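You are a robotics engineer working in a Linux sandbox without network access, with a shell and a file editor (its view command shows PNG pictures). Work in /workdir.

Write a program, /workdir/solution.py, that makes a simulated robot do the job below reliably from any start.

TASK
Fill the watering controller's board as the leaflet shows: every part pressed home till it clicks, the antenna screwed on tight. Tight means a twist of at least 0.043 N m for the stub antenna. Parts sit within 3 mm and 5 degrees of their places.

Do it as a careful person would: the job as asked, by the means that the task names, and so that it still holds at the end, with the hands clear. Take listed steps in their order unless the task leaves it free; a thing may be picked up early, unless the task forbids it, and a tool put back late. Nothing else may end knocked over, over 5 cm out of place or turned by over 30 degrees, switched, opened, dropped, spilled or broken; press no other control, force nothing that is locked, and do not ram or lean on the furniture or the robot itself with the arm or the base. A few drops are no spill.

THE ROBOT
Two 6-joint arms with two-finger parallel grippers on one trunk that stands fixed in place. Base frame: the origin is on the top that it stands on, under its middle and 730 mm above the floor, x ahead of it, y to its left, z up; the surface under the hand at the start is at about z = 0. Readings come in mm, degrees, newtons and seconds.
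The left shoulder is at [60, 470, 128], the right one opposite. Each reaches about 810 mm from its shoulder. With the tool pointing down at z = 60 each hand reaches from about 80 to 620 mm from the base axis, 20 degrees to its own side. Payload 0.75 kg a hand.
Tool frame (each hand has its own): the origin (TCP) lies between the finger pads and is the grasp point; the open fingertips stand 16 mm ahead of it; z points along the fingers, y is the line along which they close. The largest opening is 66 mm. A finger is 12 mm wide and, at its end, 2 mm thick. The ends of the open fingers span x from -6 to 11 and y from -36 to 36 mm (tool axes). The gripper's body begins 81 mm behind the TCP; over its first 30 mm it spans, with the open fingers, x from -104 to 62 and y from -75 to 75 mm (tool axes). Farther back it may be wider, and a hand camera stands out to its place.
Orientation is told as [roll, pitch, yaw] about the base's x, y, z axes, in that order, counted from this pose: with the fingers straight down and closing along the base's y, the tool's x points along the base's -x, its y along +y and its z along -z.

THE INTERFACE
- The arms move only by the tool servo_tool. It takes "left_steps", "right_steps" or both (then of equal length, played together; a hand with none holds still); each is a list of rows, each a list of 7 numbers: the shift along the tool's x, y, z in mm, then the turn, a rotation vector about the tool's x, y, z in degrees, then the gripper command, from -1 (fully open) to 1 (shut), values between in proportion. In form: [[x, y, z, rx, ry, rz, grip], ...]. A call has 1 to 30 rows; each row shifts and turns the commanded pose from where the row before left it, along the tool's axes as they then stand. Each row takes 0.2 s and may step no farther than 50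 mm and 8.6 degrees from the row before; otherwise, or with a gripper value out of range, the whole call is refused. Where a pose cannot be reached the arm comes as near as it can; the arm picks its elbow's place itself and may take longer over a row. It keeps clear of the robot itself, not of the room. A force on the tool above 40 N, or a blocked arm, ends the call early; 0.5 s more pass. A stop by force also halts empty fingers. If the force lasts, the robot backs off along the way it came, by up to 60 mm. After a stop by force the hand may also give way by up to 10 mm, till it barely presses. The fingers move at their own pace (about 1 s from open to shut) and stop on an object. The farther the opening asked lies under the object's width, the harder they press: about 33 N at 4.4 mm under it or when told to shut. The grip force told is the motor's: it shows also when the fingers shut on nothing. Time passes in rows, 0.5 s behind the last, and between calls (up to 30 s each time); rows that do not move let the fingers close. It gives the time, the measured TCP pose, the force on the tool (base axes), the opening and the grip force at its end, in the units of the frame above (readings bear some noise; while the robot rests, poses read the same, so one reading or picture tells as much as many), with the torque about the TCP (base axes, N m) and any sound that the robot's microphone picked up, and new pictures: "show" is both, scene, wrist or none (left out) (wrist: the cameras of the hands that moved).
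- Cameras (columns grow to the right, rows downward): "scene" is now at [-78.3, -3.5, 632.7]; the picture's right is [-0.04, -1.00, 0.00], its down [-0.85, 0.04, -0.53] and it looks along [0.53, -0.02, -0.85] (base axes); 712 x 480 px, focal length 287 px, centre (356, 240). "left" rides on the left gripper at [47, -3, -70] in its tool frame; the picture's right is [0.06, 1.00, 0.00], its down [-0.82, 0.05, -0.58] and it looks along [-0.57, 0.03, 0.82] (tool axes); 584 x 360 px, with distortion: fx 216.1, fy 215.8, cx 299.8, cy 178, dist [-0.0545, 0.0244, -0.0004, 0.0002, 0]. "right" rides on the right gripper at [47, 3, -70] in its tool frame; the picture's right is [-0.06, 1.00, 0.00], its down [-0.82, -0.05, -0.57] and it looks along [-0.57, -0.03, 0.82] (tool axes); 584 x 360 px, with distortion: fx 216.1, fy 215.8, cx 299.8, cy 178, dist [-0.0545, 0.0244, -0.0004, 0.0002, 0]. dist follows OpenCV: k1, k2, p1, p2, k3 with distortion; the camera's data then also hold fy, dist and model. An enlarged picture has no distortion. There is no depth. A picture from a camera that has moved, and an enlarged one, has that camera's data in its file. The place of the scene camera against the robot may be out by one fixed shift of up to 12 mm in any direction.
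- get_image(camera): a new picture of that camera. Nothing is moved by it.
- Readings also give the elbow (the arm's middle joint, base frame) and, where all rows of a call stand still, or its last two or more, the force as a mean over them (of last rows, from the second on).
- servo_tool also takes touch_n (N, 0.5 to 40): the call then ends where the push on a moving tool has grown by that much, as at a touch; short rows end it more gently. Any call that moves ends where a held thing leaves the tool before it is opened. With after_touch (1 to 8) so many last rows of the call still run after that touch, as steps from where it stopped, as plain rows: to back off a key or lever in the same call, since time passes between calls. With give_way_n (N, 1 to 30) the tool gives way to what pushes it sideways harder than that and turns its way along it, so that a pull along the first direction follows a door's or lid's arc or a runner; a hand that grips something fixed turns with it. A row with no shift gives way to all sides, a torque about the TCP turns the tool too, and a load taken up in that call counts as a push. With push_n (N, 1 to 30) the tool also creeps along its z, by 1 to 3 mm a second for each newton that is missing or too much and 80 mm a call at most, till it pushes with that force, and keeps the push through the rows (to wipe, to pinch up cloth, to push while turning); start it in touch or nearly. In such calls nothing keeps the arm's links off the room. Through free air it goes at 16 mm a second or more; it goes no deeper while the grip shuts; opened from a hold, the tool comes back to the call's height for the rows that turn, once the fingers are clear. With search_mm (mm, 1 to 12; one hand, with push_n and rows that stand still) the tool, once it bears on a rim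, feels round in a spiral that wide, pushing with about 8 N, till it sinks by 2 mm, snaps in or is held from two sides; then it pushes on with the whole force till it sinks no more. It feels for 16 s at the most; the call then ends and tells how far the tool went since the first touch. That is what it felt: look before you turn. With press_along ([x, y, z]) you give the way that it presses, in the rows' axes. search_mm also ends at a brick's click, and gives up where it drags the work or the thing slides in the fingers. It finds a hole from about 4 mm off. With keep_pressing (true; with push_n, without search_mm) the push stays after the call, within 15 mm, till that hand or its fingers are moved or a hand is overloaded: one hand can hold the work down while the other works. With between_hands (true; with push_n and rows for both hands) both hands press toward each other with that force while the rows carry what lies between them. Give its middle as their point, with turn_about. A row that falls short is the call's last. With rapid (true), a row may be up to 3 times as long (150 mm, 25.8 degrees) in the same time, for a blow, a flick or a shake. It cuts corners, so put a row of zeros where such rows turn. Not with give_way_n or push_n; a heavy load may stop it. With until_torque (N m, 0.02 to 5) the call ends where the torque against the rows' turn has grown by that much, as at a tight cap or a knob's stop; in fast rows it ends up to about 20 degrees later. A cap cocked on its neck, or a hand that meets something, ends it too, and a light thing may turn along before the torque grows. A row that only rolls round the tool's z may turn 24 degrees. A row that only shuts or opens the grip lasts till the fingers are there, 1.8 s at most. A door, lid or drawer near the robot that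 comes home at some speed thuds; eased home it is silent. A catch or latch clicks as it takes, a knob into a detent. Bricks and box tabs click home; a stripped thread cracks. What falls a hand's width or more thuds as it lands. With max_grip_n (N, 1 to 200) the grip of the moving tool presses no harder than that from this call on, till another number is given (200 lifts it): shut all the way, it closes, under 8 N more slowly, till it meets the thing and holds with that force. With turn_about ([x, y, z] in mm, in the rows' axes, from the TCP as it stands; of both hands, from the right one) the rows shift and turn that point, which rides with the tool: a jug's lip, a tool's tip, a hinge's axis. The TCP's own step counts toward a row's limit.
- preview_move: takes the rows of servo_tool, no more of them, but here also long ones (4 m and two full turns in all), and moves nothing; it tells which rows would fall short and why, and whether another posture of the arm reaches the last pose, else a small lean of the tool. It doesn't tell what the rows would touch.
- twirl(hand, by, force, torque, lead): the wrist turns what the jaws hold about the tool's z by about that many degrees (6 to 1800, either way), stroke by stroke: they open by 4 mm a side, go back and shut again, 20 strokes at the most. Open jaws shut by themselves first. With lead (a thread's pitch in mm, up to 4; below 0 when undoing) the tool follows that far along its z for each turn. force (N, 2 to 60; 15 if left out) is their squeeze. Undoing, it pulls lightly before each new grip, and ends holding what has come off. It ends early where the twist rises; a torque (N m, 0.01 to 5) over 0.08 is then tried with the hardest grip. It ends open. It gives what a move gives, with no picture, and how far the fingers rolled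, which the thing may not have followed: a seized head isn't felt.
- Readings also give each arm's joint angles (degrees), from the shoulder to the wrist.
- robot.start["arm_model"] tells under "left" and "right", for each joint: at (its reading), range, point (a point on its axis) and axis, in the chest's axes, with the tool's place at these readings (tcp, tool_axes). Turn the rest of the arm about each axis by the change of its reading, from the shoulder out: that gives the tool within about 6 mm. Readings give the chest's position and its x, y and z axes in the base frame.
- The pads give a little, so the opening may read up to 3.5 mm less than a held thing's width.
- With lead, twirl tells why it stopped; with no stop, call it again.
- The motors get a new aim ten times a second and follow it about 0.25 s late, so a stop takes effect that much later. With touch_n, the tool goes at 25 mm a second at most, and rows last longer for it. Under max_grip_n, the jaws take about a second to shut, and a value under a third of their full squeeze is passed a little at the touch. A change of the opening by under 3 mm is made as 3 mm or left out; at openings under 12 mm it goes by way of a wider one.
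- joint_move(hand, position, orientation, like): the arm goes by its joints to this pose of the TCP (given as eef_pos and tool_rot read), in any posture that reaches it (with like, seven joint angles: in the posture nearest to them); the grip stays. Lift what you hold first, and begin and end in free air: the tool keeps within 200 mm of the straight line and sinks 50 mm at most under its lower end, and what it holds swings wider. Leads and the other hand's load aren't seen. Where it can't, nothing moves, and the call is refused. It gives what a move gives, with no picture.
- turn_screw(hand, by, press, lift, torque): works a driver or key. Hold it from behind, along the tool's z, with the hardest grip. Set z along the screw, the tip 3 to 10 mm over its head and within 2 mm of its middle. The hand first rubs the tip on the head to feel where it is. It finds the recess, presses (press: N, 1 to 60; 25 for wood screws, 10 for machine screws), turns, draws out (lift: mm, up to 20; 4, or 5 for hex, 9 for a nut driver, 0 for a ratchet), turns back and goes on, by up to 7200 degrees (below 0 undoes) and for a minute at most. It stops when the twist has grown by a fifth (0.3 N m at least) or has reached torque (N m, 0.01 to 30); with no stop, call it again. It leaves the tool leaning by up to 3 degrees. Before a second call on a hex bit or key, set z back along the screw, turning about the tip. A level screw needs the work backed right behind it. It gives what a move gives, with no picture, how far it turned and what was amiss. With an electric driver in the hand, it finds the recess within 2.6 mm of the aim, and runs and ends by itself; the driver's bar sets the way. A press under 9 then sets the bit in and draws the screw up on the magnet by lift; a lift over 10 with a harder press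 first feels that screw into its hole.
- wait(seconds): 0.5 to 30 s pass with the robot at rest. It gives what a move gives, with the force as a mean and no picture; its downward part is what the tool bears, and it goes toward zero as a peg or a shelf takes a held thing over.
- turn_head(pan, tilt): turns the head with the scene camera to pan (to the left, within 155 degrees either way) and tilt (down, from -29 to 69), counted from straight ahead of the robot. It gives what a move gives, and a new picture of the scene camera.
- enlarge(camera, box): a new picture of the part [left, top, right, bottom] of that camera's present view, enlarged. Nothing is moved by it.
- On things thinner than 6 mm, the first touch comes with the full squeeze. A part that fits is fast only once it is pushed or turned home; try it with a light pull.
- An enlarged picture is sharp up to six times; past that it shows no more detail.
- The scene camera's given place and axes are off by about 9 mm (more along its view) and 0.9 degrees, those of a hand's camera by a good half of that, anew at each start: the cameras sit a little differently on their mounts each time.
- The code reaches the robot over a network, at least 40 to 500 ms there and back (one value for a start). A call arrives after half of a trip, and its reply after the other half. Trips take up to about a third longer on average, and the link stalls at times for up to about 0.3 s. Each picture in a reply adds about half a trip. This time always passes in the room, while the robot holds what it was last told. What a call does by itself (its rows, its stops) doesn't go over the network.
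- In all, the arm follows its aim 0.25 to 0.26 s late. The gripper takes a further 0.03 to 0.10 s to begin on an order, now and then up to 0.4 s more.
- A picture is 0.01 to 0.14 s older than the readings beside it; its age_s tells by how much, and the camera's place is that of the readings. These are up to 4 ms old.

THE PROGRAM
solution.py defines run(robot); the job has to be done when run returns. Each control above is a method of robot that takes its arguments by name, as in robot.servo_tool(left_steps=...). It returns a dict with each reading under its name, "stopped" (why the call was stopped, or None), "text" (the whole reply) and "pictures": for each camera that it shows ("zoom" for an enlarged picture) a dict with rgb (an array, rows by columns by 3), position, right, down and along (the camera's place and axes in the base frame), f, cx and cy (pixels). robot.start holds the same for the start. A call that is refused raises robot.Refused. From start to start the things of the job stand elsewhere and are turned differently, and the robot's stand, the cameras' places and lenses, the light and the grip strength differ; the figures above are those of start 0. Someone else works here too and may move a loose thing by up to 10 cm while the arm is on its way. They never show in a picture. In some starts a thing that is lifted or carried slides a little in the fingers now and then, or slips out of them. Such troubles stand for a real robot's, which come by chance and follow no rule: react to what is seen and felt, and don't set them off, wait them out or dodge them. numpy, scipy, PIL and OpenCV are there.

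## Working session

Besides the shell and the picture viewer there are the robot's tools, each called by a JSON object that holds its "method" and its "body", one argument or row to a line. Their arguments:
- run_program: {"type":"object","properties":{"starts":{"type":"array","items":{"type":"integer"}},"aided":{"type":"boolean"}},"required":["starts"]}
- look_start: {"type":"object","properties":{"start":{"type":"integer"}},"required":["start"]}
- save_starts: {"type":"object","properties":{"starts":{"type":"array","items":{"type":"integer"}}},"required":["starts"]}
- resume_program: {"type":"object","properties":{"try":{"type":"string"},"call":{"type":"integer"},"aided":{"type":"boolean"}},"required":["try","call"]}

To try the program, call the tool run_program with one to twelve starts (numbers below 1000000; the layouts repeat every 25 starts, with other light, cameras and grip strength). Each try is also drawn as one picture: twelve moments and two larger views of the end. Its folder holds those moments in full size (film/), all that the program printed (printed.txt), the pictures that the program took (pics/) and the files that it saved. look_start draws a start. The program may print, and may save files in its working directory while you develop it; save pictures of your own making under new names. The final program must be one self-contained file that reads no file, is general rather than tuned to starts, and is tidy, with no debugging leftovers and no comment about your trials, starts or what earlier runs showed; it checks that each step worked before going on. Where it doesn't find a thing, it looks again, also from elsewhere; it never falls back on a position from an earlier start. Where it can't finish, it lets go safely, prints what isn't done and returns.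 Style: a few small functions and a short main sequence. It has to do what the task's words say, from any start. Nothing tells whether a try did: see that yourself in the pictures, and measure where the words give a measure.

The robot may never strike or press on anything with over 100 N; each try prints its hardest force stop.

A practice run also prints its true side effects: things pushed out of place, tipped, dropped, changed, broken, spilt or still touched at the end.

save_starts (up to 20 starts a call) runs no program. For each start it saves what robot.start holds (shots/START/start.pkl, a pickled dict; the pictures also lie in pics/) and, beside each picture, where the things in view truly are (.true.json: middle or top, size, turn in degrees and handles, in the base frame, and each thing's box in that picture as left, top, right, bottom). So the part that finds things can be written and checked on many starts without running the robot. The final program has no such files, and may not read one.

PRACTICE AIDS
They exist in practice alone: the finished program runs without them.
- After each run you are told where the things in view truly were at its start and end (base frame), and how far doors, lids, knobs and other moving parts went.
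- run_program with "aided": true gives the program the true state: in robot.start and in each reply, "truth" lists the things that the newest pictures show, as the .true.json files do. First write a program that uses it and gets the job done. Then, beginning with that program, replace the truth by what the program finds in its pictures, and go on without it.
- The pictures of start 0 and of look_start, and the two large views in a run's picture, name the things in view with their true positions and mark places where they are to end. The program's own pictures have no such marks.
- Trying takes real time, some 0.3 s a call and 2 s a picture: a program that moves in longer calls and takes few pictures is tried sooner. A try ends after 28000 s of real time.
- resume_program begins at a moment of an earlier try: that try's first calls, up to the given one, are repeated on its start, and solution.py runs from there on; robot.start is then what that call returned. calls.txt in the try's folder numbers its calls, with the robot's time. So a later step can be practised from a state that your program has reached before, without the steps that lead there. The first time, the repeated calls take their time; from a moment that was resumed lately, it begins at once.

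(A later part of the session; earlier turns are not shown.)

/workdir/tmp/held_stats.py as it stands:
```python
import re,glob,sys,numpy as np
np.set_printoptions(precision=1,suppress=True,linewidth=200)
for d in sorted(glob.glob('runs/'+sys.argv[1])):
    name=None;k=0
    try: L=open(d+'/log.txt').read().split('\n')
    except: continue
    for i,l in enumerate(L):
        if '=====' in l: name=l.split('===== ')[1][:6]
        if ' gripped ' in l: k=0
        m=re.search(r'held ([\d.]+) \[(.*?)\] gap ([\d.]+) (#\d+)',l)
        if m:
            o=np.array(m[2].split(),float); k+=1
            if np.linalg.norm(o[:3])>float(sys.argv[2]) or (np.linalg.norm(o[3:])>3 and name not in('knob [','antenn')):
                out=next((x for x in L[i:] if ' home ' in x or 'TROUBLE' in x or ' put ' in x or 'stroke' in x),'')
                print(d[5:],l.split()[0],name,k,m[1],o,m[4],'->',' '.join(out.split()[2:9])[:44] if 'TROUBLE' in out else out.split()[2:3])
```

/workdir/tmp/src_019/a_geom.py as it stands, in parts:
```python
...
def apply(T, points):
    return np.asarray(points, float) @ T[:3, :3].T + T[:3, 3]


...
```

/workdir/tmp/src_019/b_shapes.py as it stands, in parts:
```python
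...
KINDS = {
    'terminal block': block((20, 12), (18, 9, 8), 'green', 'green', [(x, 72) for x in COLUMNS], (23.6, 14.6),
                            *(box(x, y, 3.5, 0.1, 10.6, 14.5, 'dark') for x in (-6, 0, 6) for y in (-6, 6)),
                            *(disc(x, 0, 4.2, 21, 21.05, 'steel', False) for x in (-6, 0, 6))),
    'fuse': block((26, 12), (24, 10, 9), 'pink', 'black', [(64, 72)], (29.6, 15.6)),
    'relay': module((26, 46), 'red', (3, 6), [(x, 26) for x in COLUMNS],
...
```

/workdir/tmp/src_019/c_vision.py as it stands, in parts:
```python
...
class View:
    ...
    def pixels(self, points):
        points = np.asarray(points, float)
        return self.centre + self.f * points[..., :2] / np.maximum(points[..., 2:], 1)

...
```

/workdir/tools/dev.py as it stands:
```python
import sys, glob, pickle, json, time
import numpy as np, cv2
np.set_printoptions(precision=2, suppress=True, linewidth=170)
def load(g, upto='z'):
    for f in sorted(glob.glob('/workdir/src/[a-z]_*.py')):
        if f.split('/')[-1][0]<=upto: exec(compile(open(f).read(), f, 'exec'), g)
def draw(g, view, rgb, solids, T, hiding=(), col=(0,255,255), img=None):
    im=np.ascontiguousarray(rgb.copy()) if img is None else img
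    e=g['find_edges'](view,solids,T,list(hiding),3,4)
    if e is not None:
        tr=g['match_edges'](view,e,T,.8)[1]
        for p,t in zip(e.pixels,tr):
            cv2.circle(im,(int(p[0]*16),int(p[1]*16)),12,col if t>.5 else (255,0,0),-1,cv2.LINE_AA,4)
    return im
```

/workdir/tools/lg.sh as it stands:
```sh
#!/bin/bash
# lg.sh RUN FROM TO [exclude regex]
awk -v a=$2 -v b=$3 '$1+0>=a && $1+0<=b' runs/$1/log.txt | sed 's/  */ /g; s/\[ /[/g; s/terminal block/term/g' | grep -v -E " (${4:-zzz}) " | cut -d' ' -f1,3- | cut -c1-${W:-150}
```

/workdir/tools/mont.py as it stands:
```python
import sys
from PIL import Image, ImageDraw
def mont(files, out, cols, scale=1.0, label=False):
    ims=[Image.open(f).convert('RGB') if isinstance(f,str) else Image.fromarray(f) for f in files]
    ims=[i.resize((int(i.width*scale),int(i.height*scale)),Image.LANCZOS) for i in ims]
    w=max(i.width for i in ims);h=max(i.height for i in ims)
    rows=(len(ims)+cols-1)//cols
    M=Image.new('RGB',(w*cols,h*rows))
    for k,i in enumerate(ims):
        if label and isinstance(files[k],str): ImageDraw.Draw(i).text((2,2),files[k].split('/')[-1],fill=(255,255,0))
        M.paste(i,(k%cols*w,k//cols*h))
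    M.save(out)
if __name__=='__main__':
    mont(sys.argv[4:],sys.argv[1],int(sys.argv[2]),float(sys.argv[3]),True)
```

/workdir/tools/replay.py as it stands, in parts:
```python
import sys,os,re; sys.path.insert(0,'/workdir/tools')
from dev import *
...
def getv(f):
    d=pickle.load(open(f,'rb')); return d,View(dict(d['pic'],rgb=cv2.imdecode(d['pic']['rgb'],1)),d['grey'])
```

View /workdir/tmp/m.png

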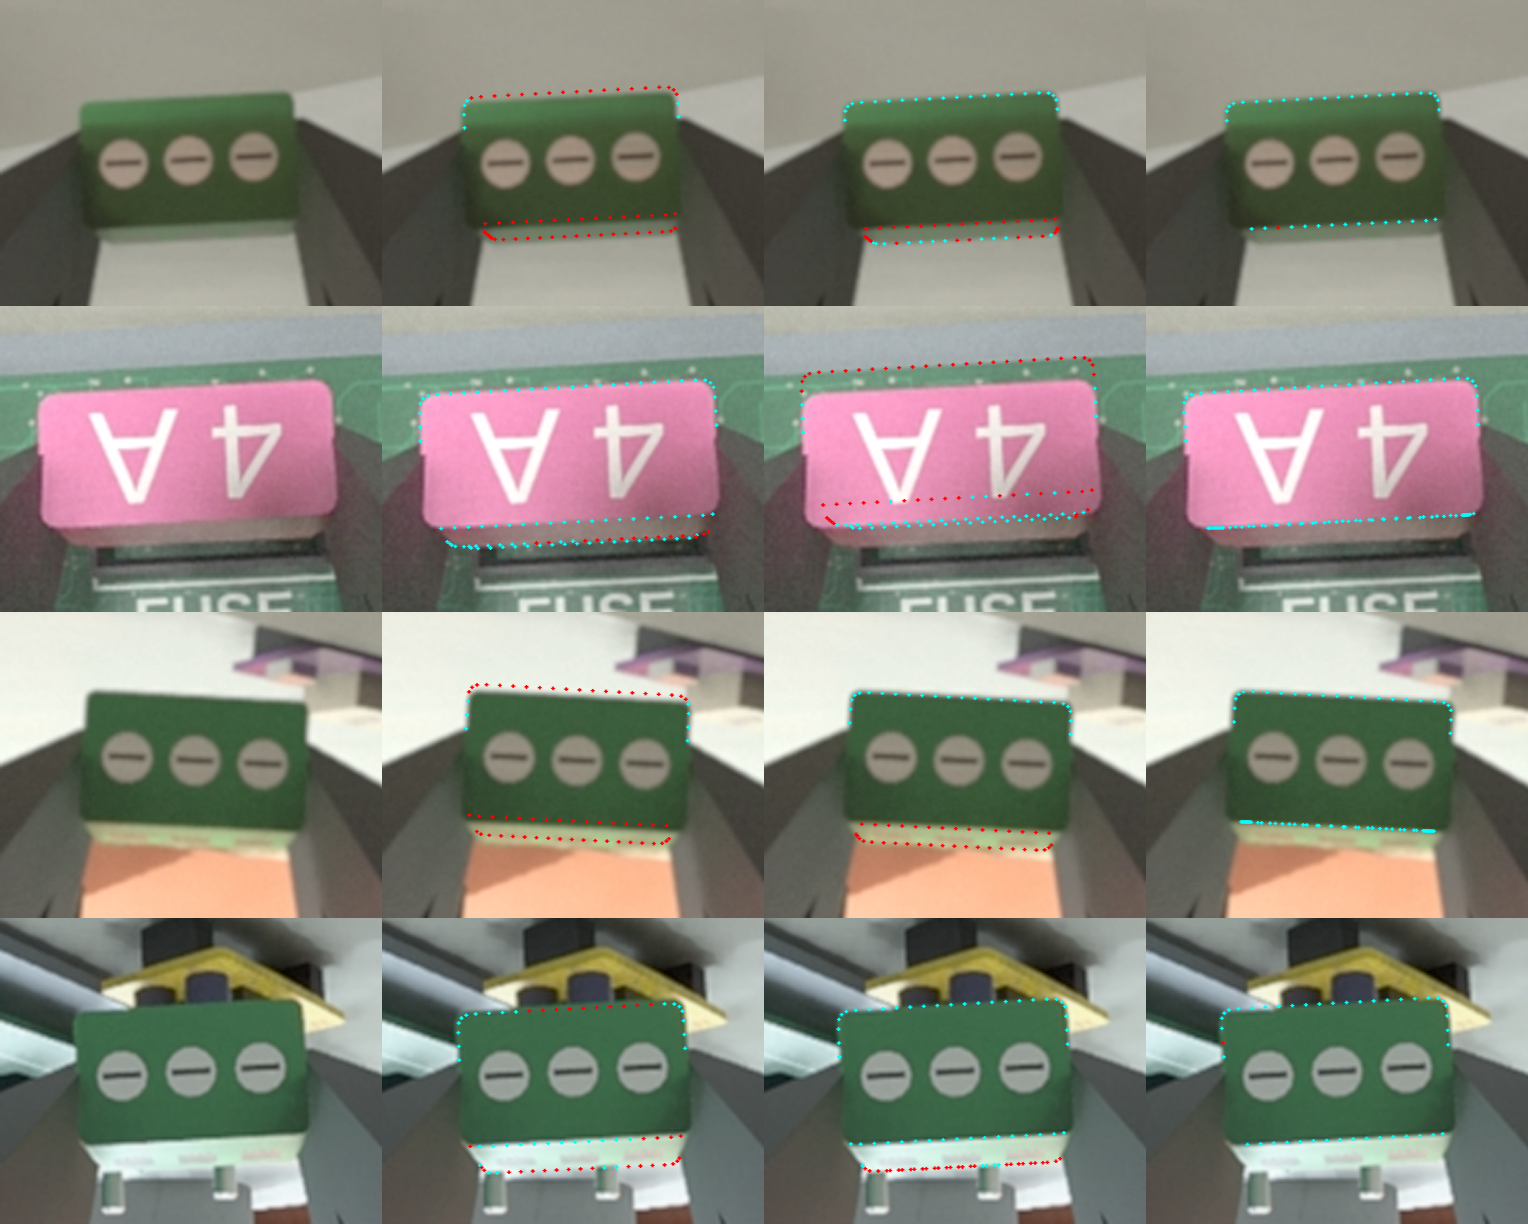

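```bash
cd /workdir; python tmp/held_stats.py '01[789]_*' 4 | cut -c1-150; W=170 tools/lg.sh 023_start60 196 370 "step|wiggled|seat|board"
```

```text
019_start35 75 termin 2 0.91 [ 3.7 -0.   2.3  0.  12.3 -0.1] #6 -> TROUBLE the terminal block does not go
019_start35 136 termin 1 0.82 [ 0.3  0.1 -3.  -3.4  0.6  0. ] #24 -> ['put']
019_start35 151 termin 1 0.89 [ 1.5  0.   2.1 -0.   7.8 -0.1] #27 -> ['home']
019_start35 203 termin 1 0.78 [ 0.2  0.   0.8 -0.3  4.5 -0. ] #39 -> TROUBLE the terminal block did not click
019_start35 205 termin 2 0.84 [-0.5 -0.  -0.5  0.1 -4.8  0.2] #40 -> TROUBLE the terminal block did not click
019_start35 207 termin 3 0.83 [ 0.3  0.1  1.7 -0.2  7.8 -0.3] #42 -> TROUBLE the terminal block did not click
019_start35 274 termin 1 0.91 [ 2.   0.   3.7  0.1 12.4 -0.1] #55 -> TROUBLE the terminal block does not go
019_start35 411 termin 2 0.74 [-2.7 -0.1 -1.1  0.5 44.5  0.1] #96 -> TROUBLE stopped in row 2 (right hand):
019_start35 418 termin 3 0.89 [  2.7   0.1   1.1  -0.3 -44.3  -0.1] #97 -> TROUBLE in recover stopped in row 2
019_start35 497 fuse [ 1 0.89 [ 1.4 -0.1  3.4  0.1 10.4 -0. ] #113 -> TROUBLE the fuse did not click
019_start35 753 soil b 2 0.78 [ 4.5  0.1  4.   0.2  4.4 -0.7] #183 -> ['home']
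019_start35 772 clock  1 0.75 [-1.1 -0.1  0.8  0.2 -3.1  0.1] #189 -> ['home']
019_start35 924 knob [ 7 0.73 [ 6.1 -0.3  2.4  0.2 26.9  1. ] #235 -> ['home']
019_start36 72 termin 1 0.87 [ 1.5  0.   3.2 -0.2 10.6 -0.2] #5 -> TROUBLE the terminal block did not click
019_start36 397 relay  1 0.70 [ 2.   0.1  0.7 -0.6  7.   1.2] #91 -> TROUBLE stopped in row 3 (right hand):
019_start36 399 relay  2 0.66 [ 2.1  0.2  0.3 -0.8  7.6  0.3] #92 -> TROUBLE stopped in row 3 (right hand):
019_start39 118 termin 1 0.89 [ 0.6  0.3  0.4 -0.6  5.5  0.6] #18 -> ['home']
019_start39 170 termin 4 0.88 [ 1.8 -0.   4.   0.   9.2  0.1] #33 -> TROUBLE the terminal block did not click
019_start39 189 termin 5 0.92 [ 1.2 -0.   1.5 -0.1  4.3  0.2] #35 -> ['put']
019_start39 238 termin 1 0.92 [ 3.1 -0.1  4.7  0.1 13.6  0.1] #47 -> TROUBLE the place is out of reach
019_start41 100 termin 1 0.87 [ 1.4 -0.2  2.3 -0.6  7.1  0.1] #12 -> ['home']
019_start41 128 termin 1 0.85 [-1.  -0.2  1.4  1.1  3.2  0.3] #19 -> ['put']
019_start41 143 termin 1 0.92 [ 2.   0.   4.8  0.2 10.6 -0.3] #22 -> TROUBLE the terminal block did not click
019_start41 225 fuse [ 1 0.71 [ 0.  -0.  -1.1  0.2  3.4  0.2] #43 -> ['put']
019_start41 285 relay  2 0.74 [-0.4 -0.2 -0.6  0.8 -3.   0.3] #60 -> ['home']
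019_start41 338 relay  1 0.83 [ 0.5 -0.8 -0.4  2.5  2.6 -1.4] #73 -> TROUBLE stopped in row 3 (left hand):
019_start44 182 termin 3 0.89 [ 3.9  0.1  2.2 -0.3 11.8  0.1] #37 -> TROUBLE the way leads out of reach
019_start44 207 termin 3 0.69 [ 6.2  0.2  5.9 -0.4 21.6  0.2] #44 -> ['put']
019_start44 221 termin 1 0.72 [ 2.1  0.2  3.1  0.8 12.4 -0.6] #46 -> TROUBLE the terminal block does not go
196 push 10 [0.1 -0.9 1.7] [-1.2 -3.6 13.2]
197 push 14 [0.1 -0.9 1.7] [4.3 8.9 17. ]
198 reply servo_tool heard: snap
198 push 18 [0.1 -1.1 0.5] [0.4 -2.8 21.5]
198 home [0.1 -1.1 0.5 -2. 0.6 -0.4]
201 ===== term [20. 72.] [445.7 -130.5 17.5]
201 plan right 421 21.00 lean 1.36 0.00 to [280.7 -264.9 17.1] 90.00 cost 14.79
203 sight term 0.85 680.27 moved [0.6 0.6 0.3] 1.47 tilt 89.93 drop 0.50 #34
203 plan right 421 21.00 lean 0.33 0.00 to [280.7 -264.9 17.1] 90.00 cost 12.75
206 at part [0.1 0.3 0.8]
207 gripped 20.20 21.00 [0.1 0.4 0.5]
209 held 0.87 [-0.1 -0.2 0.2 0.9 0. -0.4] gap 20.20 #35
211 held 0.90 [-0.1 -0.1 0.4 0.5 0. -0.1] gap 20.20 #36
214 put [0.1 -0.1 0.2 -0.2 0.1 0.1] [-0.1 1.2 4.6]
217 ===== term [20. 72.] [286. -274. 17.1]
217 plan right 205 20.00 lean 50.00 40.00 to [394.3 4.2 24. ] 0.00 cost 5.97
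219 sight term 0.43 176.09 moved [-1.9 1.3 0.3] 1.02 tilt 91.00 drop 0.00 #37
222 sight term 0.88 616.89 moved [-0.9 -2. 0.2] 0.16 tilt 90.02 drop 0.00 #38
222 plan right 205 20.00 lean 50.02 40.00 to [394.3 4.2 24. ] 0.00 cost 3.94
225 sight term 0.43 175.49 moved [-0.8 2.9 0.2] 1.05 tilt 90.99 drop 0.00 #39
228 sight term 0.87 636.53 moved [-0.1 0.3 -0. ] 0.36 tilt 90.27 drop 0.00 #40
228 plan right 205 20.00 lean 50.27 40.00 to [394.3 4.2 24. ] 0.00 cost -9.99
231 sight term 0.76 320.94 moved [1.2 2.1 -2.7] 17.82 tilt 74.22 drop -4.25 #41
231 plan right 205 20.00 lean 34.26 40.00 to [394.3 4.2 24. ] 0.00 cost -48.46
233 sight term 0.52 242.78 moved [-1.6 0.2 2.6] 17.64 tilt 90.63 drop -0.50 #42
233 plan right 205 20.00 lean 50.64 40.00 to [394.3 4.2 24. ] 0.00 cost -121.93
235 sight term 0.77 350.61 moved [1.7 -0.6 -3.3] 19.72 tilt 71.99 drop -4.75 #43
235 plan right 205 20.00 lean 32.05 40.00 to [394.3 4.2 24. ] 0.00 cost -244.53
237 sight term 0.55 286.73 moved [-1.2 0.6 3. ] 19.73 tilt 90.58 drop -0.25 #44
237 TROUBLE no steady view of the term
241 ===== term [20. 72.] [285.2 -273.4 17.5]
241 plan right 42 20.00 lean 40.59 50.00 to [394.3 4.2 24. ] 0.00 cost 6.24
243 sight term 0.83 598.13 moved [-0.2 -1.3 0.2] 1.20 tilt 90.39 drop 0.50 #45
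243 plan right 42 20.00 lean 40.39 50.00 to [394.3 4.2 24. ] 0.00 cost 4.21
246 at part [0.6 0.9 0.6]
247 gripped 18.80 20.00 [-0.6 2.1 0.3]
249 held 0.59 [-1. -0. 0.3 -0.1 0. 0.2] gap 18.80 #46
251 held 0.57 [-0.4 0. 0.9 -0. 0. 0. ] gap 18.80 #47
253 held 0.79 [2.1 -0. -1.7 0. 20.1 0.5] gap 18.80 #49
256 peck [0. 0.] [-3.6 -0.2 17. 0.7 -1. 1.1] [-6.1 -11.3 18.7]
259 held 0.82 [-0.6 -0.1 1.2 0.2 -0.1 0.1] gap 18.80 #51
262 peck [0. 0.] [-3. 1. 16.7 0.8 -1.4 0.9] [-6.2 -17.3 18.8]
265 held 0.81 [0. -0.1 -0. 0.1 -0.1 0.1] gap 18.80 #53
268 peck [0. 1.] [-4. -0.3 16.9 0.9 -1.2 1.3] [-7.5 -8.9 19.1]
271 held 0.83 [-0.1 0. 0.1 0.2 -0.1 0. ] gap 18.80 #55
274 peck [0. -1.] [-3.3 -0.4 17.7 1. -0.5 0.9] [-2.3 -7.5 17.8]
277 held 0.84 [0.1 -0. -0.1 0.1 -0.1 0.1] gap 18.80 #57
282 peck [1. 0.] [-2.1 0.3 10.6 -1.9 -0.4 1.3] [-0.4 -4.8 16.5]
285 held 0.81 [0.1 0.1 -0.2 0.1 -0.1 0.3] gap 18.80 #59
290 peck [-1. 0.] [-1.1 1.8 8.9 -2.7 -0.8 -0. ] [0.8 -0.4 15.4]
293 held 0.85 [0. 0. -0. 0.1 -0.1 0.2] gap 18.80 #61
293 TROUBLE the term does not go into its socket
309 held 0.83 [0.2 0. -0.4 0.1 -0.1 -0.2] gap 18.80 #63
312 put [0.9 -0.3 -0.3 0.2 -0.1 0.1] [0.4 1.3 4.6]
315 ===== term [20. 72.] [286. -274. 17.1]
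315 plan right 30 20.00 lean 10.00 10.00 to [280.7 -264.9 17.1] 90.00 cost 14.45
317 sight term 0.89 641.83 moved [0.8 3.2 -0.2] 5.94 tilt 84.38 drop -0.75 #64
317 plan right 42 20.00 lean 34.43 50.00 to [394.1 4.6 24. ] 0.00 cost 9.14
319 sight term 0.89 748.22 moved [0.3 -1.2 0. ] 5.87 tilt 89.87 drop 0.50 #65
319 plan right 215 20.00 lean 19.87 20.00 to [291.3 -283.1 17.1] 90.00 cost 14.74
321 sight term 0.91 836.86 moved [-0.2 0.1 0.2] 0.48 tilt 89.53 drop 0.00 #66
321 plan right 215 20.00 lean 19.53 20.00 to [291.3 -283.1 17.1] 90.00 cost -39.27
325 at part [0. 0.6 0.7]
326 gripped 18.80 20.00 [0. -0.7 0.3]
328 held 0.90 [0.7 -0.1 -0.5 0.1 0.1 -0.1] gap 18.80 #67
330 held 0.92 [0.3 0. -0.5 0. -0. -0. ] gap 18.80 #68
333 put [1.1 -0.4 0.5 -0. -0.1 -0.1] [0.9 0.8 5.3]
336 ===== term [20. 72.] [286. -274. 17.1]
336 plan right 41 20.00 lean 40.00 50.00 to [394.1 4.6 24. ] 0.00 cost 12.52
338 sight term 0.82 588.61 moved [1.9 -1.8 0.4] 0.64 tilt 90.58 drop 0.00 #69
338 plan right 41 20.00 lean 40.58 50.00 to [394.1 4.6 24. ] 0.00 cost 4.60
343 at part [1.3 1.5 2.1]
344 gripped 18.80 20.00 [1.3 1.6 2.3]
346 held 0.81 [0.8 -0.2 1.2 0.1 7.5 -0.1] gap 18.80 #70
348 held 0.87 [1.8 0.1 1.5 -0.1 0.2 0.3] gap 18.80 #71
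350 held 0.86 [-0.2 0. 0.3 -0. 0.1 0.2] gap 18.80 #73
355 peck [0. 0.] [0.8 0.8 1.8 -1. -0.1 -0.2] [-0.4 -2.5 10.9]
356 push 10 [0.7 0.8 1.7] [0.4 1.6 16.4]
357 push 14 [0.7 0.6 1.4] [0.8 -1.8 19. ]
358 push 18 [0.3 0.3 0.7] [0.4 2.1 24.2]
359 push 22 [0.2 -0.4 -1.4] [0.2 -5.7 26.5]
360 push 26 [0.1 -2. -7.4] [1.8 -4.2 28.1]
361 reply servo_tool stopped in row 2 (right hand): the force on the tool passed its limit at 40 N (the readings are from after the stop); the commanded pose is now the m
361 push 30 [0. -6.8 -14.1] [-1.4 -4.3 -1.2]
361 TROUBLE the term did not click
364 reply servo_tool stopped in row 2 (right hand): the force on the tool passed its limit at 40 N (the readings are from after the stop); the commanded pose is now the m
364 TROUBLE stopped in row 2 (right hand): the force on the tool passed its limit at 40 N (the readings are from after the stop); the commanded pose is now the measured o
367 reply servo_tool stopped in row 3 (right hand): the force on the tool passed its limit at 40 N (the readings are from after the stop); the commanded pose is now the m
367 TROUBLE stopped in row 3 (right hand): the force on the tool passed its limit at 40 N (the readings are from after the stop); the commanded pose is now the measured o
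369 reply servo_tool stopped in row 5 (right hand): the held thing left the tool; the commanded pose is now the measured one
369 TROUBLE stopped in row 5 (right hand): the held thing left the tool; the commanded pose is now the measured one
```

```bash
cd /workdir; cat src/g_search.py; sed -n 60,166p src/a_geom.py
```

```text
# ---------------------------------------------------------------- finding the parts

@dataclass(eq=False)
class Part:
    name: str
    pose: np.ndarray
    lifted: bool = False
    failures: int = 0
    tried: list = field(default_factory=list)  # the arms and grips that have been tried on it

    @property
    def kind(self):
        return KINDS[self.name]

    @property
    def middle(self):
        return apply(self.pose, self.kind.middle)

    @property
    def solids(self):
        return moved(self.kind.solids, self.pose)

    def tries(self, arm, grip):
        """How often this arm has tried a grip much like this one."""
        return sum(a is arm and (g.pose * grip.pose)[:3, :3].sum() > 2.8 for a, g in self.tried)

    def covers(self, point, margin):
        return min(s.distance(point) for s in self.solids) < margin


def find_mat(view, camera, board):
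    """The mat's pose, sought all round its usual place under the board."""
    usual = inv(camera) @ pose((*apply(board, (0, 40, 0))[:2], MAT_TOP), board[:3, :3])
    guesses = [usual]
    for radius in (450, 500, 560):
        guess = Patch(view, usual[:3, 3], radius, 4).best_place(MAT, usual)[1]
        guesses.append(inv(camera) @ pose(on_level(camera, unit(guess[:3, 3]), MAT_TOP), board[:3, :3]))
    fits = [fit(view, MAT, guess, 16, doubt(30, 5, camera[2, :3], 0.5, 0.1)) for guess in guesses]
    return camera @ max(fits, key=lambda f: f.score).pose


def lying_poses(kind, steady=0):
    """A kind's resting poses under every turn about the vertical: upright, or at least so steady."""
    return [pose(turn=rot([0, 0, turn])) @ rest for rest, margin in kind.rests if margin > steady or rest[2, 2] > 0.99
            for turn in range(0, 1 if kind.round and abs(rest[2, 2]) > 0.9 else 360, 15)]


def usual_poses(kind):
    """Upright, but for the plain blocks, which lie on any side."""
    return lying_poses(kind, 90 * (len(kind.sockets) > 1))


def any_poses(kind, step=20):
    """A kind's poses under every turn, each just touching the ground."""
    count = np.arange(int(41000 / step ** 2)) + 0.5
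    z, around = 1 - 2 * count / len(count), 2.39996 * count * (not kind.round)
    ups = np.c_[np.sqrt(1 - z * z) * np.cos(around), np.sqrt(1 - z * z) * np.sin(around), z][::1 + 7 * kind.round]
    turns = [rot([0, 0, turn]) @ turn_onto(up, UP) for up in ups for turn in range(0, 360, step)]
    return [pose(-(kind.corners @ R[2]).min() * UP, R) for R in turns]


def search(view, camera, kind, point, ground, poses, radius, hiding=(), beside=(), keep=5):
    """The best fit among poses of a kind near a point; its `merit` ranks it against others."""
    sight = unit(apply(inv(camera), point))
    patch = Patch(view, apply(inv(camera), point), kind.radius + radius, 1.2)
    patch.hide(hiding)
    tries = []
    for T in poses:
        middle = apply(T, kind.middle)
        T = inv(camera) @ shifted(T, on_level(camera, sight, ground + middle[2]) - middle)
        score, T = patch.best_place(kind.solids, T)
        place = apply(T, kind.middle)
        tries.append((score, shifted(T, place * (ground + middle[2] - camera[2, 3]) / (camera[2, :3] @ place) - place)))
    chosen, fits = [], []
    for score, T in sorted(tries, key=lambda t: -t[0]):
        if score > 110 and len(chosen) < keep and all(apart(T, other)[1] > 25 for other in chosen):
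            chosen.append(T)
    reach = int(4 * view.f / apply(inv(camera), point)[2]) + 2
    for T in chosen:
        for height, tilt in ((1, 1.5), (3, 15)):
            prior = doubt(10, 15, camera[2, :3], height, tilt)
            found = fit(view, kind.solids, T, reach, prior, [*hiding, *beside], 0.3 * reach + 1)
            found.merit = found.score * patch.score(kind.solids, found.pose) * (1 if tilt < 5 else 0.95)
            fits.append(found)
    return max(fits, key=lambda f: f.merit, default=Fit(tries[0][1]))


def spots(view, camera, mat, board, feet):
    """Places on the work area where something stands out from the bench, each with how much."""
    small = cv2.resize(view.rgb, None, fx=1 / 8, fy=1 / 8, interpolation=cv2.INTER_AREA)
    plain = cv2.medianBlur(np.uint8(np.clip(small * 120, 0, 255)), 19) / 120
    contrast = norm((view.tones[..., :3] - tones(cv2.resize(plain, tuple(view.size)))) * [1, 1, 0.6], axis=2)
    contrast += np.hypot(*edge_directions(view.tones[..., :3], 0.15)) * 0.5 + np.clip(0.15 * (view.rough - 2), 0, 0.3)
    pixels = np.dstack(np.meshgrid(*map(np.arange, view.size)))
    points = on_level(camera, view.rays(pixels), MAT_TOP + 5)
    on_mat, on_board = apply(inv(mat), points), apply(inv(board), points)
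    free = (on_mat[..., 1] < 270) & (abs(on_mat[..., 0]) < 520) & (points[..., 0] > -50)
    free &= (points[..., 0] > 65) | (abs(points[..., 1]) > 80)
    free &= (abs(on_board[..., 0]) > 146) | (abs(on_board[..., 1] - 3) > 108)
    free = np.uint8(free & np.all([norm((points - foot)[..., :2], axis=2) > 120 for foot in feet], axis=0))
    front = apply(inv(camera) @ mat, [(u, -160, -MAT_TOP / 2) for u in (-400, 400)])
    cv2.line(free, *view.pixels(front).astype(int), 0, 11)
    mass = cv2.GaussianBlur(np.minimum(contrast, 0.6) * np.float32(free), (0, 0), 9)
    while True:
        _, most, _, (column, row) = cv2.minMaxLoc(mass)
        if most < 0.16:
            return
        yield most, points[row, column]
        cv2.circle(mass, (column, row), 27, 0, -1)


def best_view(views, camera, point):
    return min(views, key=lambda v: (abs(v.pixels(apply(inv(camera), point)) / v.size - 0.5)).max())


def drop_to_rest(part, way, terrain):
    """How far a part must slide along a way to just touch the ground."""
    skin = apply(part.pose, part.kind.skin)
    return next((by for by in np.arange(40, -40, -0.25) if terrain.clearance(skin + by * way, 0) >= 0), 0)


def identify(views, camera, terrain, places, wanted, known, poses_of, least):
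    """Parts of the wanted kinds at these places, the most telling fits first."""
    found, wanted = [], list(wanted)
    for names in ({n for n in wanted if KINDS[n].colour in HUES}, {n for n in wanted if KINDS[n].colour not in HUES}):
        candidates, poses = [], {name: poses_of(KINDS[name]) for name in names}
        for point in places:
            sure = [part for seen, part in candidates if seen.score > 0.77]
            if any(part.covers(point, 6) for part in known + found + sure):
                continue
            view = best_view(views, camera, point).around(apply(inv(camera), point), 75)
            near = Patch(view, apply(inv(camera), point), 22).tones
            for name in sorted(names - {part.name for part in sure if wanted.count(part.name) == 1}):
                if likeness(near, KINDS[name].colour).sum() < 60:
                    continue
                seen = search(view, camera, KINDS[name], point, terrain.ground(point), poses[name], 20, keep=3)
                part = Part(name, camera @ seen.pose)
                sight = unit(part.middle - camera[:3, 3])
                candidates.append((seen, Part(name, shifted(part.pose, sight * drop_to_rest(part, sight, terrain)))))
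        for seen, part in sorted(candidates, key=lambda c: -c[0].merit):
            clash = any(other.covers(part.middle, 12 if other.name == 'holder' else 4) or part.covers(other.middle, 4)
                        for other in known + found)
            if part.name in wanted and min(seen.score, seen.merit / 300) > least and not clash:
                wanted.remove(part.name)
                found.append(part)
                note('found', part.name, part.middle, tilt_of(part.pose), seen.score, seen.merit)  #D
    return found
    return norm(offset(A, B).reshape(2, 3), axis=1)


def unit(v):
    return v / np.maximum(norm(v, axis=-1, keepdims=True), 1e-9)


def turn_onto(a, b):
    """The smallest rotation that takes direction a to direction b."""
    axis = np.cross(a, b)
    angle = np.degrees(np.arctan2(norm(axis), np.dot(a, b)))
    return rot(angle * (unit(axis) if norm(axis) > 1e-6 else np.array([1.0, 0, 0])))


def squared(T):
    """The pose of a round thing with its x axis level, as its turn about its own axis is of no account."""
    across = unit(np.cross(UP, T[:3, 2]) if abs(T[2, 2]) < 0.98 else np.cross([0, 1, 0], T[:3, 2]))
    return pose(T[:3, 3], np.c_[across, np.cross(T[:3, 2], across), T[:3, 2]])


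def sigmoid(x):
    return 0.5 + 0.5 * np.tanh(0.5 * x)


# ---------------------------------------------------------------- solids

class Solid:
    """The convex hull of some corners, in one colour. Marks along its edges serve the fits."""

    def __init__(self, corners, colour, marked=True):
        self.corners, self.colour, self.marked = np.array(corners, float), colour, marked
        hull = ConvexHull(self.corners)
        self.planes, face = np.unique(hull.equations.round(5) + 0.0, axis=0, return_inverse=True)
        edges = [(*np.delete(hull.simplices[i], k), face[i], face[j])
                 for i, near in enumerate(hull.neighbors) for k, j in enumerate(near)
                 if i < j and face[i] != face[j]]
        self.ends, sides = np.array(edges)[:, :2], np.array(edges)[:, 2:]
        self.sides = self.planes[sides, :3]
        self.middle = (self.corners.min(0) + self.corners.max(0)) / 2
        self.radius = norm(self.corners - self.middle, axis=1).max()

    def moved(self, T):
        other = object.__new__(Solid)
        other.__dict__.update(self.__dict__)
        normals = self.planes[:, :3] @ T[:3, :3].T
        other.planes = np.c_[normals, self.planes[:, 3] - normals @ T[:3, 3]]
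        other.corners, other.middle = apply(T, self.corners), apply(T, self.middle)
        other.sides = self.sides @ T[:3, :3].T
        return other

    def marks(self, spacing):
        """Points along the edges: the edge of each and the share of the way along it."""
        length = norm(self.corners[self.ends[:, 1]] - self.corners[self.ends[:, 0]], axis=1)
        count = np.maximum(np.round(length / spacing).astype(int), 1)
        edge = np.repeat(np.arange(len(count)), count)
        return edge, (np.arange(count.sum()) - (np.cumsum(count) - count)[edge] + 0.5) / count[edge]

    def along(self, edge, share):
        a, b = self.corners[self.ends[edge, 0]], self.corners[self.ends[edge, 1]]
        return a + (b - a) * share[:, None], b - a

    def distance(self, points):
        """Signed distance of points from the solid (a lower bound near its corners)."""
        return (points @ self.planes[:, :3].T + self.planes[:, 3]).max(-1)


def prism(outline, z0, z1, colour, marked=True):
    return Solid([(x, y, z) for z in (z0, z1) for x, y in outline], colour, marked)


def box(x, y, width, depth, z0, z1, colour, corner=0.0, marked=True):
    """A box around (x, y); its upright edges may be rounded with the radius `corner`."""
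    outline = []
    for k, (sx, sy) in enumerate(((1, 1), (-1, 1), (-1, -1), (1, -1))):
        for angle in np.radians(90 * k + np.array([0, 30, 60, 90] if corner else [0])):
            outline.append((x + sx * (width / 2 - corner) + corner * np.cos(angle),
                            y + sy * (depth / 2 - corner) + corner * np.sin(angle)))
    return prism(outline, z0, z1, colour, marked)


def disc(x, y, across, z0, z1, colour, marked=True):
    angles = np.radians(np.arange(0, 360, 15))
    radius = across / 2 * 1.005
    return prism(np.c_[x + radius * np.cos(angles), y + radius * np.sin(angles)], z0, z1, colour, marked)


def edge_points(solids, spacing):
    return np.vstack([s.along(*s.marks(spacing))[0] for s in solids] + [s.corners for s in solids])


def moved(solids, T):
    return [s.moved(T) for s in solids]


def cast(solids, eye, rays):
    """For unit rays from the eye: the solid that each meets first (or -1) and how far off."""
    first, depth = np.full(len(rays), -1), np.full(len(rays), np.inf)
    for k, s in enumerate(solids):
        to = s.middle - eye
        near = np.flatnonzero(rays @ to > np.sqrt(max(to @ to - s.radius ** 2, 0)) - 1e-6)
        if len(near):
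            slope = s.planes[:, :3] @ rays[near].T + 1e-12
            reach = -(s.planes[:, :3] @ eye + s.planes[:, 3])[:, None] / slope
            enter = np.where(slope < 0, reach, 0).max(0)
            hit = (enter < np.where(slope > 0, reach, np.inf).min(0)) & (enter < depth[near])
            first[near[hit]], depth[near[hit]] = k, enter[hit]
    return first, depth
```

```bash
cd /workdir; W=170 tools/lg.sh 023_start57 170 700 "step|wiggled|seat|board|push|peck" | head -120
```

```text
170 put [0.3 0.5 -0. -0.2 0.3 0.1] [1. 1.3 6.6]
173 ===== fuse [64. 72.] [306. -256. 17.2]
173 plan right 171 26.00 lean 50.00 40.00 to [340.1 -63. 24. ] 0.00 cost 6.75
176 sight fuse 0.67 293.80 moved [8.6 0.8 -1. ] 153.11 tilt 116.89 drop -5.25 #31
176 plan right 122 26.00 lean 36.89 10.00 to [295.5 -256. 17.2] 90.00 cost 20.52
178 sight fuse 0.61 153.45 moved [-7.8 -0.5 2. ] 148.24 tilt 94.86 drop 0.00 #32
180 sight fuse 0.56 140.78 moved [-1.3 0.5 -1. ] 4.63 tilt 90.24 drop -0.25 #33
180 plan right 171 26.00 lean 50.24 40.00 to [340.1 -63. 24. ] 0.00 cost 9.77
182 sight fuse 0.71 307.37 moved [9.4 -0.1 -0.7] 153.76 tilt 116.00 drop -4.75 #34
182 plan right 122 26.00 lean 36.00 10.00 to [295.5 -256. 17.2] 90.00 cost 22.89
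184 sight fuse 0.66 284.18 moved [-8.3 -0.1 0.9] 150.11 tilt 93.89 drop -0.50 #35
184 plan right 171 26.00 lean 53.89 40.00 to [340.1 -63. 24. ] 0.00 cost 14.16
186 sight fuse 0.83 375.87 moved [-0.5 0.7 -3.9] 20.58 tilt 73.47 drop -5.00 #36
186 plan right 171 26.00 lean 33.47 40.00 to [340.1 -63. 24. ] 0.00 cost -244.90
188 sight fuse 0.37 134.30 moved [9.6 -0.6 2.7] 159.41 tilt 127.12 drop -5.75 #37
191 sight fuse 0.85 662.26 moved [1.2 -1.2 2.7] 16.32 tilt 89.62 drop -0.50 #38
191 TROUBLE no steady view of the fuse
195 ===== fuse [64. 72.] [307.3 -255.8 17.4]
195 plan right 667 21.00 lean 0.39 0.00 to [295.5 -256. 17.2] 90.00 cost 16.01
197 sight fuse 0.56 292.12 moved [-0.7 0.5 -0. ] 0.76 tilt 90.20 drop -0.25 #39
197 plan right 667 21.00 lean 0.63 0.00 to [295.5 -256. 17.2] 90.00 cost 13.98
200 at part [0. 0.9 0.3]
201 gripped 20.20 21.00 [-0. 0.7 0.1]
203 held 0.82 [-0.4 -0.1 0.4 0.2 0.1 -0.1] gap 20.20 #40
205 held 0.82 [-0.1 -0.1 0.2 0.3 0. -0. ] gap 20.20 #41
208 put [0.7 1. -0.3 -0.2 -0.2 0.3] [3. 0.9 6.2]
211 ===== fuse [64. 72.] [306. -256. 17.2]
211 plan right 321 26.00 lean 20.00 20.00 to [295.5 -256. 17.2] 90.00 cost 16.30
213 sight fuse 0.00 0.00 moved [0.1 1.2 0. ] 0.52 tilt 89.97 drop -0.25 #42
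215 sight fuse 0.86 713.12 moved [0.6 0.9 -0. ] 0.34 tilt 90.25 drop -0.25 #43
215 plan right 321 26.00 lean 20.25 20.00 to [295.5 -256. 17.2] 90.00 cost 14.31
217 sight fuse 0.00 0.00 moved [-1.1 0.1 0. ] 0.47 tilt 90.72 drop 0.00 #44
219 sight fuse 0.83 659.68 moved [-0.1 -0. -0.1] 0.25 tilt 90.46 drop -0.25 #45
219 plan right 321 26.00 lean 20.46 20.00 to [295.5 -256. 17.2] 90.00 cost 0.31
221 sight fuse 0.00 0.00 moved [-1.1 0.1 -0. ] 0.47 tilt 90.93 drop 0.00 #46
223 sight fuse 0.84 664.48 moved [-0.1 0. -0.3] 0.14 tilt 90.56 drop -0.25 #47
223 plan right 321 26.00 lean 20.56 20.00 to [295.5 -256. 17.2] 90.00 cost -37.69
225 sight fuse 0.00 0.00 moved [-1.1 0.1 0. ] 0.47 tilt 91.03 drop 0.00 #48
227 sight fuse 0.86 713.64 moved [-0.2 0.2 -0.3] 0.13 tilt 90.62 drop -0.25 #49
227 plan right 321 26.00 lean 20.62 20.00 to [295.5 -256. 17.2] 90.00 cost -111.68
229 sight fuse 0.00 0.00 moved [0. 0. 0.] 0.00 tilt 90.62 drop 0.00 #50
231 sight fuse 0.87 732.23 moved [0. -0.2 -0.2] 0.16 tilt 90.47 drop 0.00 #51
231 plan right 321 26.00 lean 20.47 20.00 to [295.5 -256. 17.2] 90.00 cost -233.68
233 sight fuse 0.00 0.00 moved [0. -0. 0.] 0.00 tilt 90.47 drop 0.00 #52
235 sight fuse 0.85 683.85 moved [0.4 -0.3 0. ] 0.09 tilt 90.51 drop 0.00 #53
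235 TROUBLE no steady view of the fuse
239 ===== fuse [64. 72.] [306.7 -255.4 17.4]
239 plan right 179 26.00 lean 20.51 20.00 to [295.5 -256. 17.2] 90.00 cost 16.90
242 sight fuse 0.57 93.05 moved [15. -1.1 12.2] 99.44 tilt 80.76 drop 4.00 #54
245 sight fuse 0.57 528.16 moved [-18.8 3.8 -8.5] 102.47 tilt 95.27 drop 2.75 #55
247 sight fuse 0.62 276.88 moved [3. -3.1 0. ] 2.10 tilt 93.60 drop 0.50 #56
247 plan right 179 26.00 lean 23.60 20.00 to [295.5 -256. 17.2] 90.00 cost 15.08
249 sight fuse 0.58 101.89 moved [-0.2 1. -0.6] 3.58 tilt 90.23 drop -0.25 #57
249 plan right 179 26.00 lean 20.24 20.00 to [295.5 -256. 17.2] 90.00 cost 0.89
252 at part [-0.3 -0.1 -0.7]
253 gripped 24.80 26.00 [-0.8 -0.3 -1.9]
255 held 0.75 [-0.1 0.1 -0.9 -0.1 0. -0.1] gap 24.80 #58
257 held 0.82 [0. -0. -0.1 -0. 0. 0. ] gap 24.80 #59
260 put [-0.2 0.3 -0.1 -0.1 0.1 0. ] [3.5 0.3 7.4]
263 ===== fuse [64. 72.] [306. -256. 17.2]
263 plan right 171 26.00 lean 50.00 40.00 to [340.1 -63. 24. ] 0.00 cost 18.75
265 sight fuse 0.59 261.92 moved [5.5 1. -1.8] 155.15 tilt 114.83 drop -6.00 #60
268 sight fuse 0.85 701.78 moved [-4.2 -1. 1.6] 155.26 tilt 89.89 drop -0.25 #61
268 plan right 171 26.00 lean 49.89 40.00 to [340.1 -63. 24. ] 0.00 cost 4.72
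271 sight fuse 0.66 282.65 moved [7.6 0.7 -1. ] 152.69 tilt 117.42 drop -5.25 #62
271 plan right 122 26.00 lean 37.42 10.00 to [295.5 -256. 17.2] 90.00 cost 26.70
273 sight fuse 0.61 169.93 moved [-8.3 -0.1 2.1] 147.76 tilt 94.82 drop 0.00 #63
275 sight fuse 0.38 143.14 moved [10.9 -0.4 -0.8] 135.71 tilt 129.46 drop -6.00 #64
278 sight fuse 0.51 143.41 moved [-0.1 2.9 1.7] 6.60 tilt 88.61 drop 2.00 #65
278 plan right 684 21.00 lean 26.80 30.00 to [295.5 -256. 17.2] 90.00 cost 18.51
280 sight fuse 0.79 688.70 moved [-0. -3.2 0.1] 2.34 tilt 89.34 drop 0.50 #66
280 plan right 684 21.00 lean 28.96 30.00 to [295.5 -256. 17.2] 90.00 cost -109.29
283 at part [0. 0.9 0.4]
284 gripped 20.20 21.00 [0.6 -0.1 -0.3]
286 held 0.88 [-0.8 -0.1 0. 0. -0. -0.1] gap 20.20 #67
288 held 0.88 [0.1 0.1 -0.2 -0. -0. -0.1] gap 20.20 #68
291 put [0.1 0.4 -0.4 0.1 0.1 0.2] [1.2 2.4 6.1]
294 ===== fuse [64. 72.] [306. -256. 17.2]
294 plan right 564 21.00 lean 30.00 30.00 to [296.9 -261.2 17.2] 90.00 cost 18.80
296 sight fuse 0.83 698.04 moved [0.8 1.7 1.3] 0.70 tilt 90.01 drop 1.00 #69
296 plan right 564 21.00 lean 29.30 30.00 to [296.9 -261.2 17.2] 90.00 cost 16.69
299 at part [-0.2 -0.2 -0.4]
300 gripped 20.20 21.00 [0.1 -0.6 -0.7]
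302 held 0.73 [0. 0.1 0.1 0.2 0.1 0.4] gap 20.20 #70
304 held 0.85 [-0.1 0.1 -0.2 -0.5 -0. 0.3] gap 20.20 #71
307 put [0.6 0.4 1.2 0.1 -0.1 0.1] [-1.6 1.3 7.3]
310 ===== fuse [64. 72.] [306. -256. 17.2]
310 plan right 397 21.00 lean 0.00 0.00 to [295.5 -256. 17.2] 90.00 cost 18.98
312 sight fuse 0.63 101.09 moved [0.2 0.7 3. ] 9.13 tilt 85.18 drop 1.25 #72
312 plan right 332 26.00 lean 45.63 40.00 to [340.1 -63. 24. ] 0.00 cost 7.79
314 sight fuse 0.00 0.00 moved [1.6 -0.5 0. ] 0.68 tilt 84.79 drop 0.00 #73
316 sight fuse 0.67 303.52 moved [1.4 -1. -1.9] 9.26 tilt 90.13 drop -0.25 #74
316 plan right 667 21.00 lean 0.19 0.00 to [295.5 -256. 17.2] 90.00 cost 19.13
318 sight fuse 0.55 183.28 moved [-0.9 -0.1 0.1] 0.54 tilt 90.43 drop 0.00 #75
318 plan right 667 21.00 lean 0.72 0.00 to [295.5 -256. 17.2] 90.00 cost -37.85
321 at part [-0.1 0.1 0.5]
322 gripped 20.20 21.00 [-0.6 0.4 -0.7]
324 held 0.71 [0.4 -0.2 -1.3 0.2 -0. 0. ] gap 20.20 #76
326 held 0.85 [-0.3 -0.1 1. -0.1 0.1 0.1] gap 20.20 #77
329 put [0.2 0.2 -0.1 -0. -0.1 0.1] [1.2 1.6 4.7]
332 ===== fuse [64. 72.] [306. -256. 17.2]
332 plan right 564 21.00 lean 30.00 30.00 to [296.9 -261.2 17.2] 90.00 cost 21.80
335 sight fuse 0.83 637.42 moved [0.6 2.6 2.9] 3.64 tilt 89.83 drop 2.00 #78
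335 plan right 564 21.00 lean 26.37 30.00 to [296.9 -261.2 17.2] 90.00 cost 16.43
339 at part [0.1 1.2 0.7]
340 gripped 20.20 21.00 [-0. 0.3 -0.1]
342 held 0.72 [0.1 -0. 0.1 0.4 0. 0.2] gap 20.20 #79
344 held 0.76 [0.1 0.1 -0.7 0.4 -0.1 -0.1] gap 20.20 #80
347 put [1.2 1. 2.5 0.2 -0.1 0.2] [-1.8 1. 13.8]
350 ===== fuse [64. 72.] [306. -256. 17.2]
350 plan right 684 21.00 lean 30.00 30.00 to [295.5 -256. 17.2] 90.00 cost 21.68
352 sight fuse 0.80 672.69 moved [2.3 -0.6 0.9] 1.26 tilt 89.70 drop 0.50 #81
352 plan right 684 21.00 lean 31.04 30.00 to [295.5 -256. 17.2] 90.00 cost 16.72
355 at part [-0.3 1.1 0.6]
356 gripped 20.20 21.00 [0.5 0.8 -0.2]
358 held 0.83 [0.2 -0.1 -0.2 -0.2 -0. -0.1] gap 20.20 #82
360 held 0.85 [-0. -0. 0.1 0.1 -0. -0.2] gap 20.20 #83
363 put [-0. 0.1 -0.5 -0.1 -0.1 -0.2] [0.6 1.8 4.7]
366 ===== fuse [64. 72.] [306. -256. 17.2]
366 plan right 397 21.00 lean 0.00 0.00 to [295.5 -256. 17.2] 90.00 cost 21.98
```

```bash
cd /workdir/runs/023_start57; cat > ../../tmp/crop.py <<'E'
import sys; sys.path.insert(0,'/workdir/tools')
from replay import *
ims=[]
for spec in sys.argv[2:]:
    run,n=spec.split(':'); n=int(n)
    im=cv2.imread(f'/workdir/runs/{run}/v{n:03d}.jpg'); d,v=getv(f'/workdir/runs/{run}/v{n:03d}.pkl')
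    c=v.pixels(apply(d['pose'],KINDS[d['name']].middle)).astype(int)
    im=cv2.getRectSubPix(im,(200,150),(float(c[0]),float(c[1]))); im=cv2.resize(im,None,fx=1.9,fy=1.9,interpolation=cv2.INTER_CUBIC)
    cv2.putText(im,spec[-12:],(3,18),0,.6,(0,255,255),2); ims.append(im)
k=int(sys.argv[1]); ims+=[ims[0]*0]*(-len(ims)%k)
cv2.imwrite('/workdir/tmp/m.png',np.vstack([np.hstack(ims[i:i+k]) for i in range(0,len(ims),k)]))
E
cd /workdir; python tmp/crop.py 4 023_start57:{31,32,33,35,36,39,42,54,57} 023_start60:{37,41,42}
```

```text
(no output)
```

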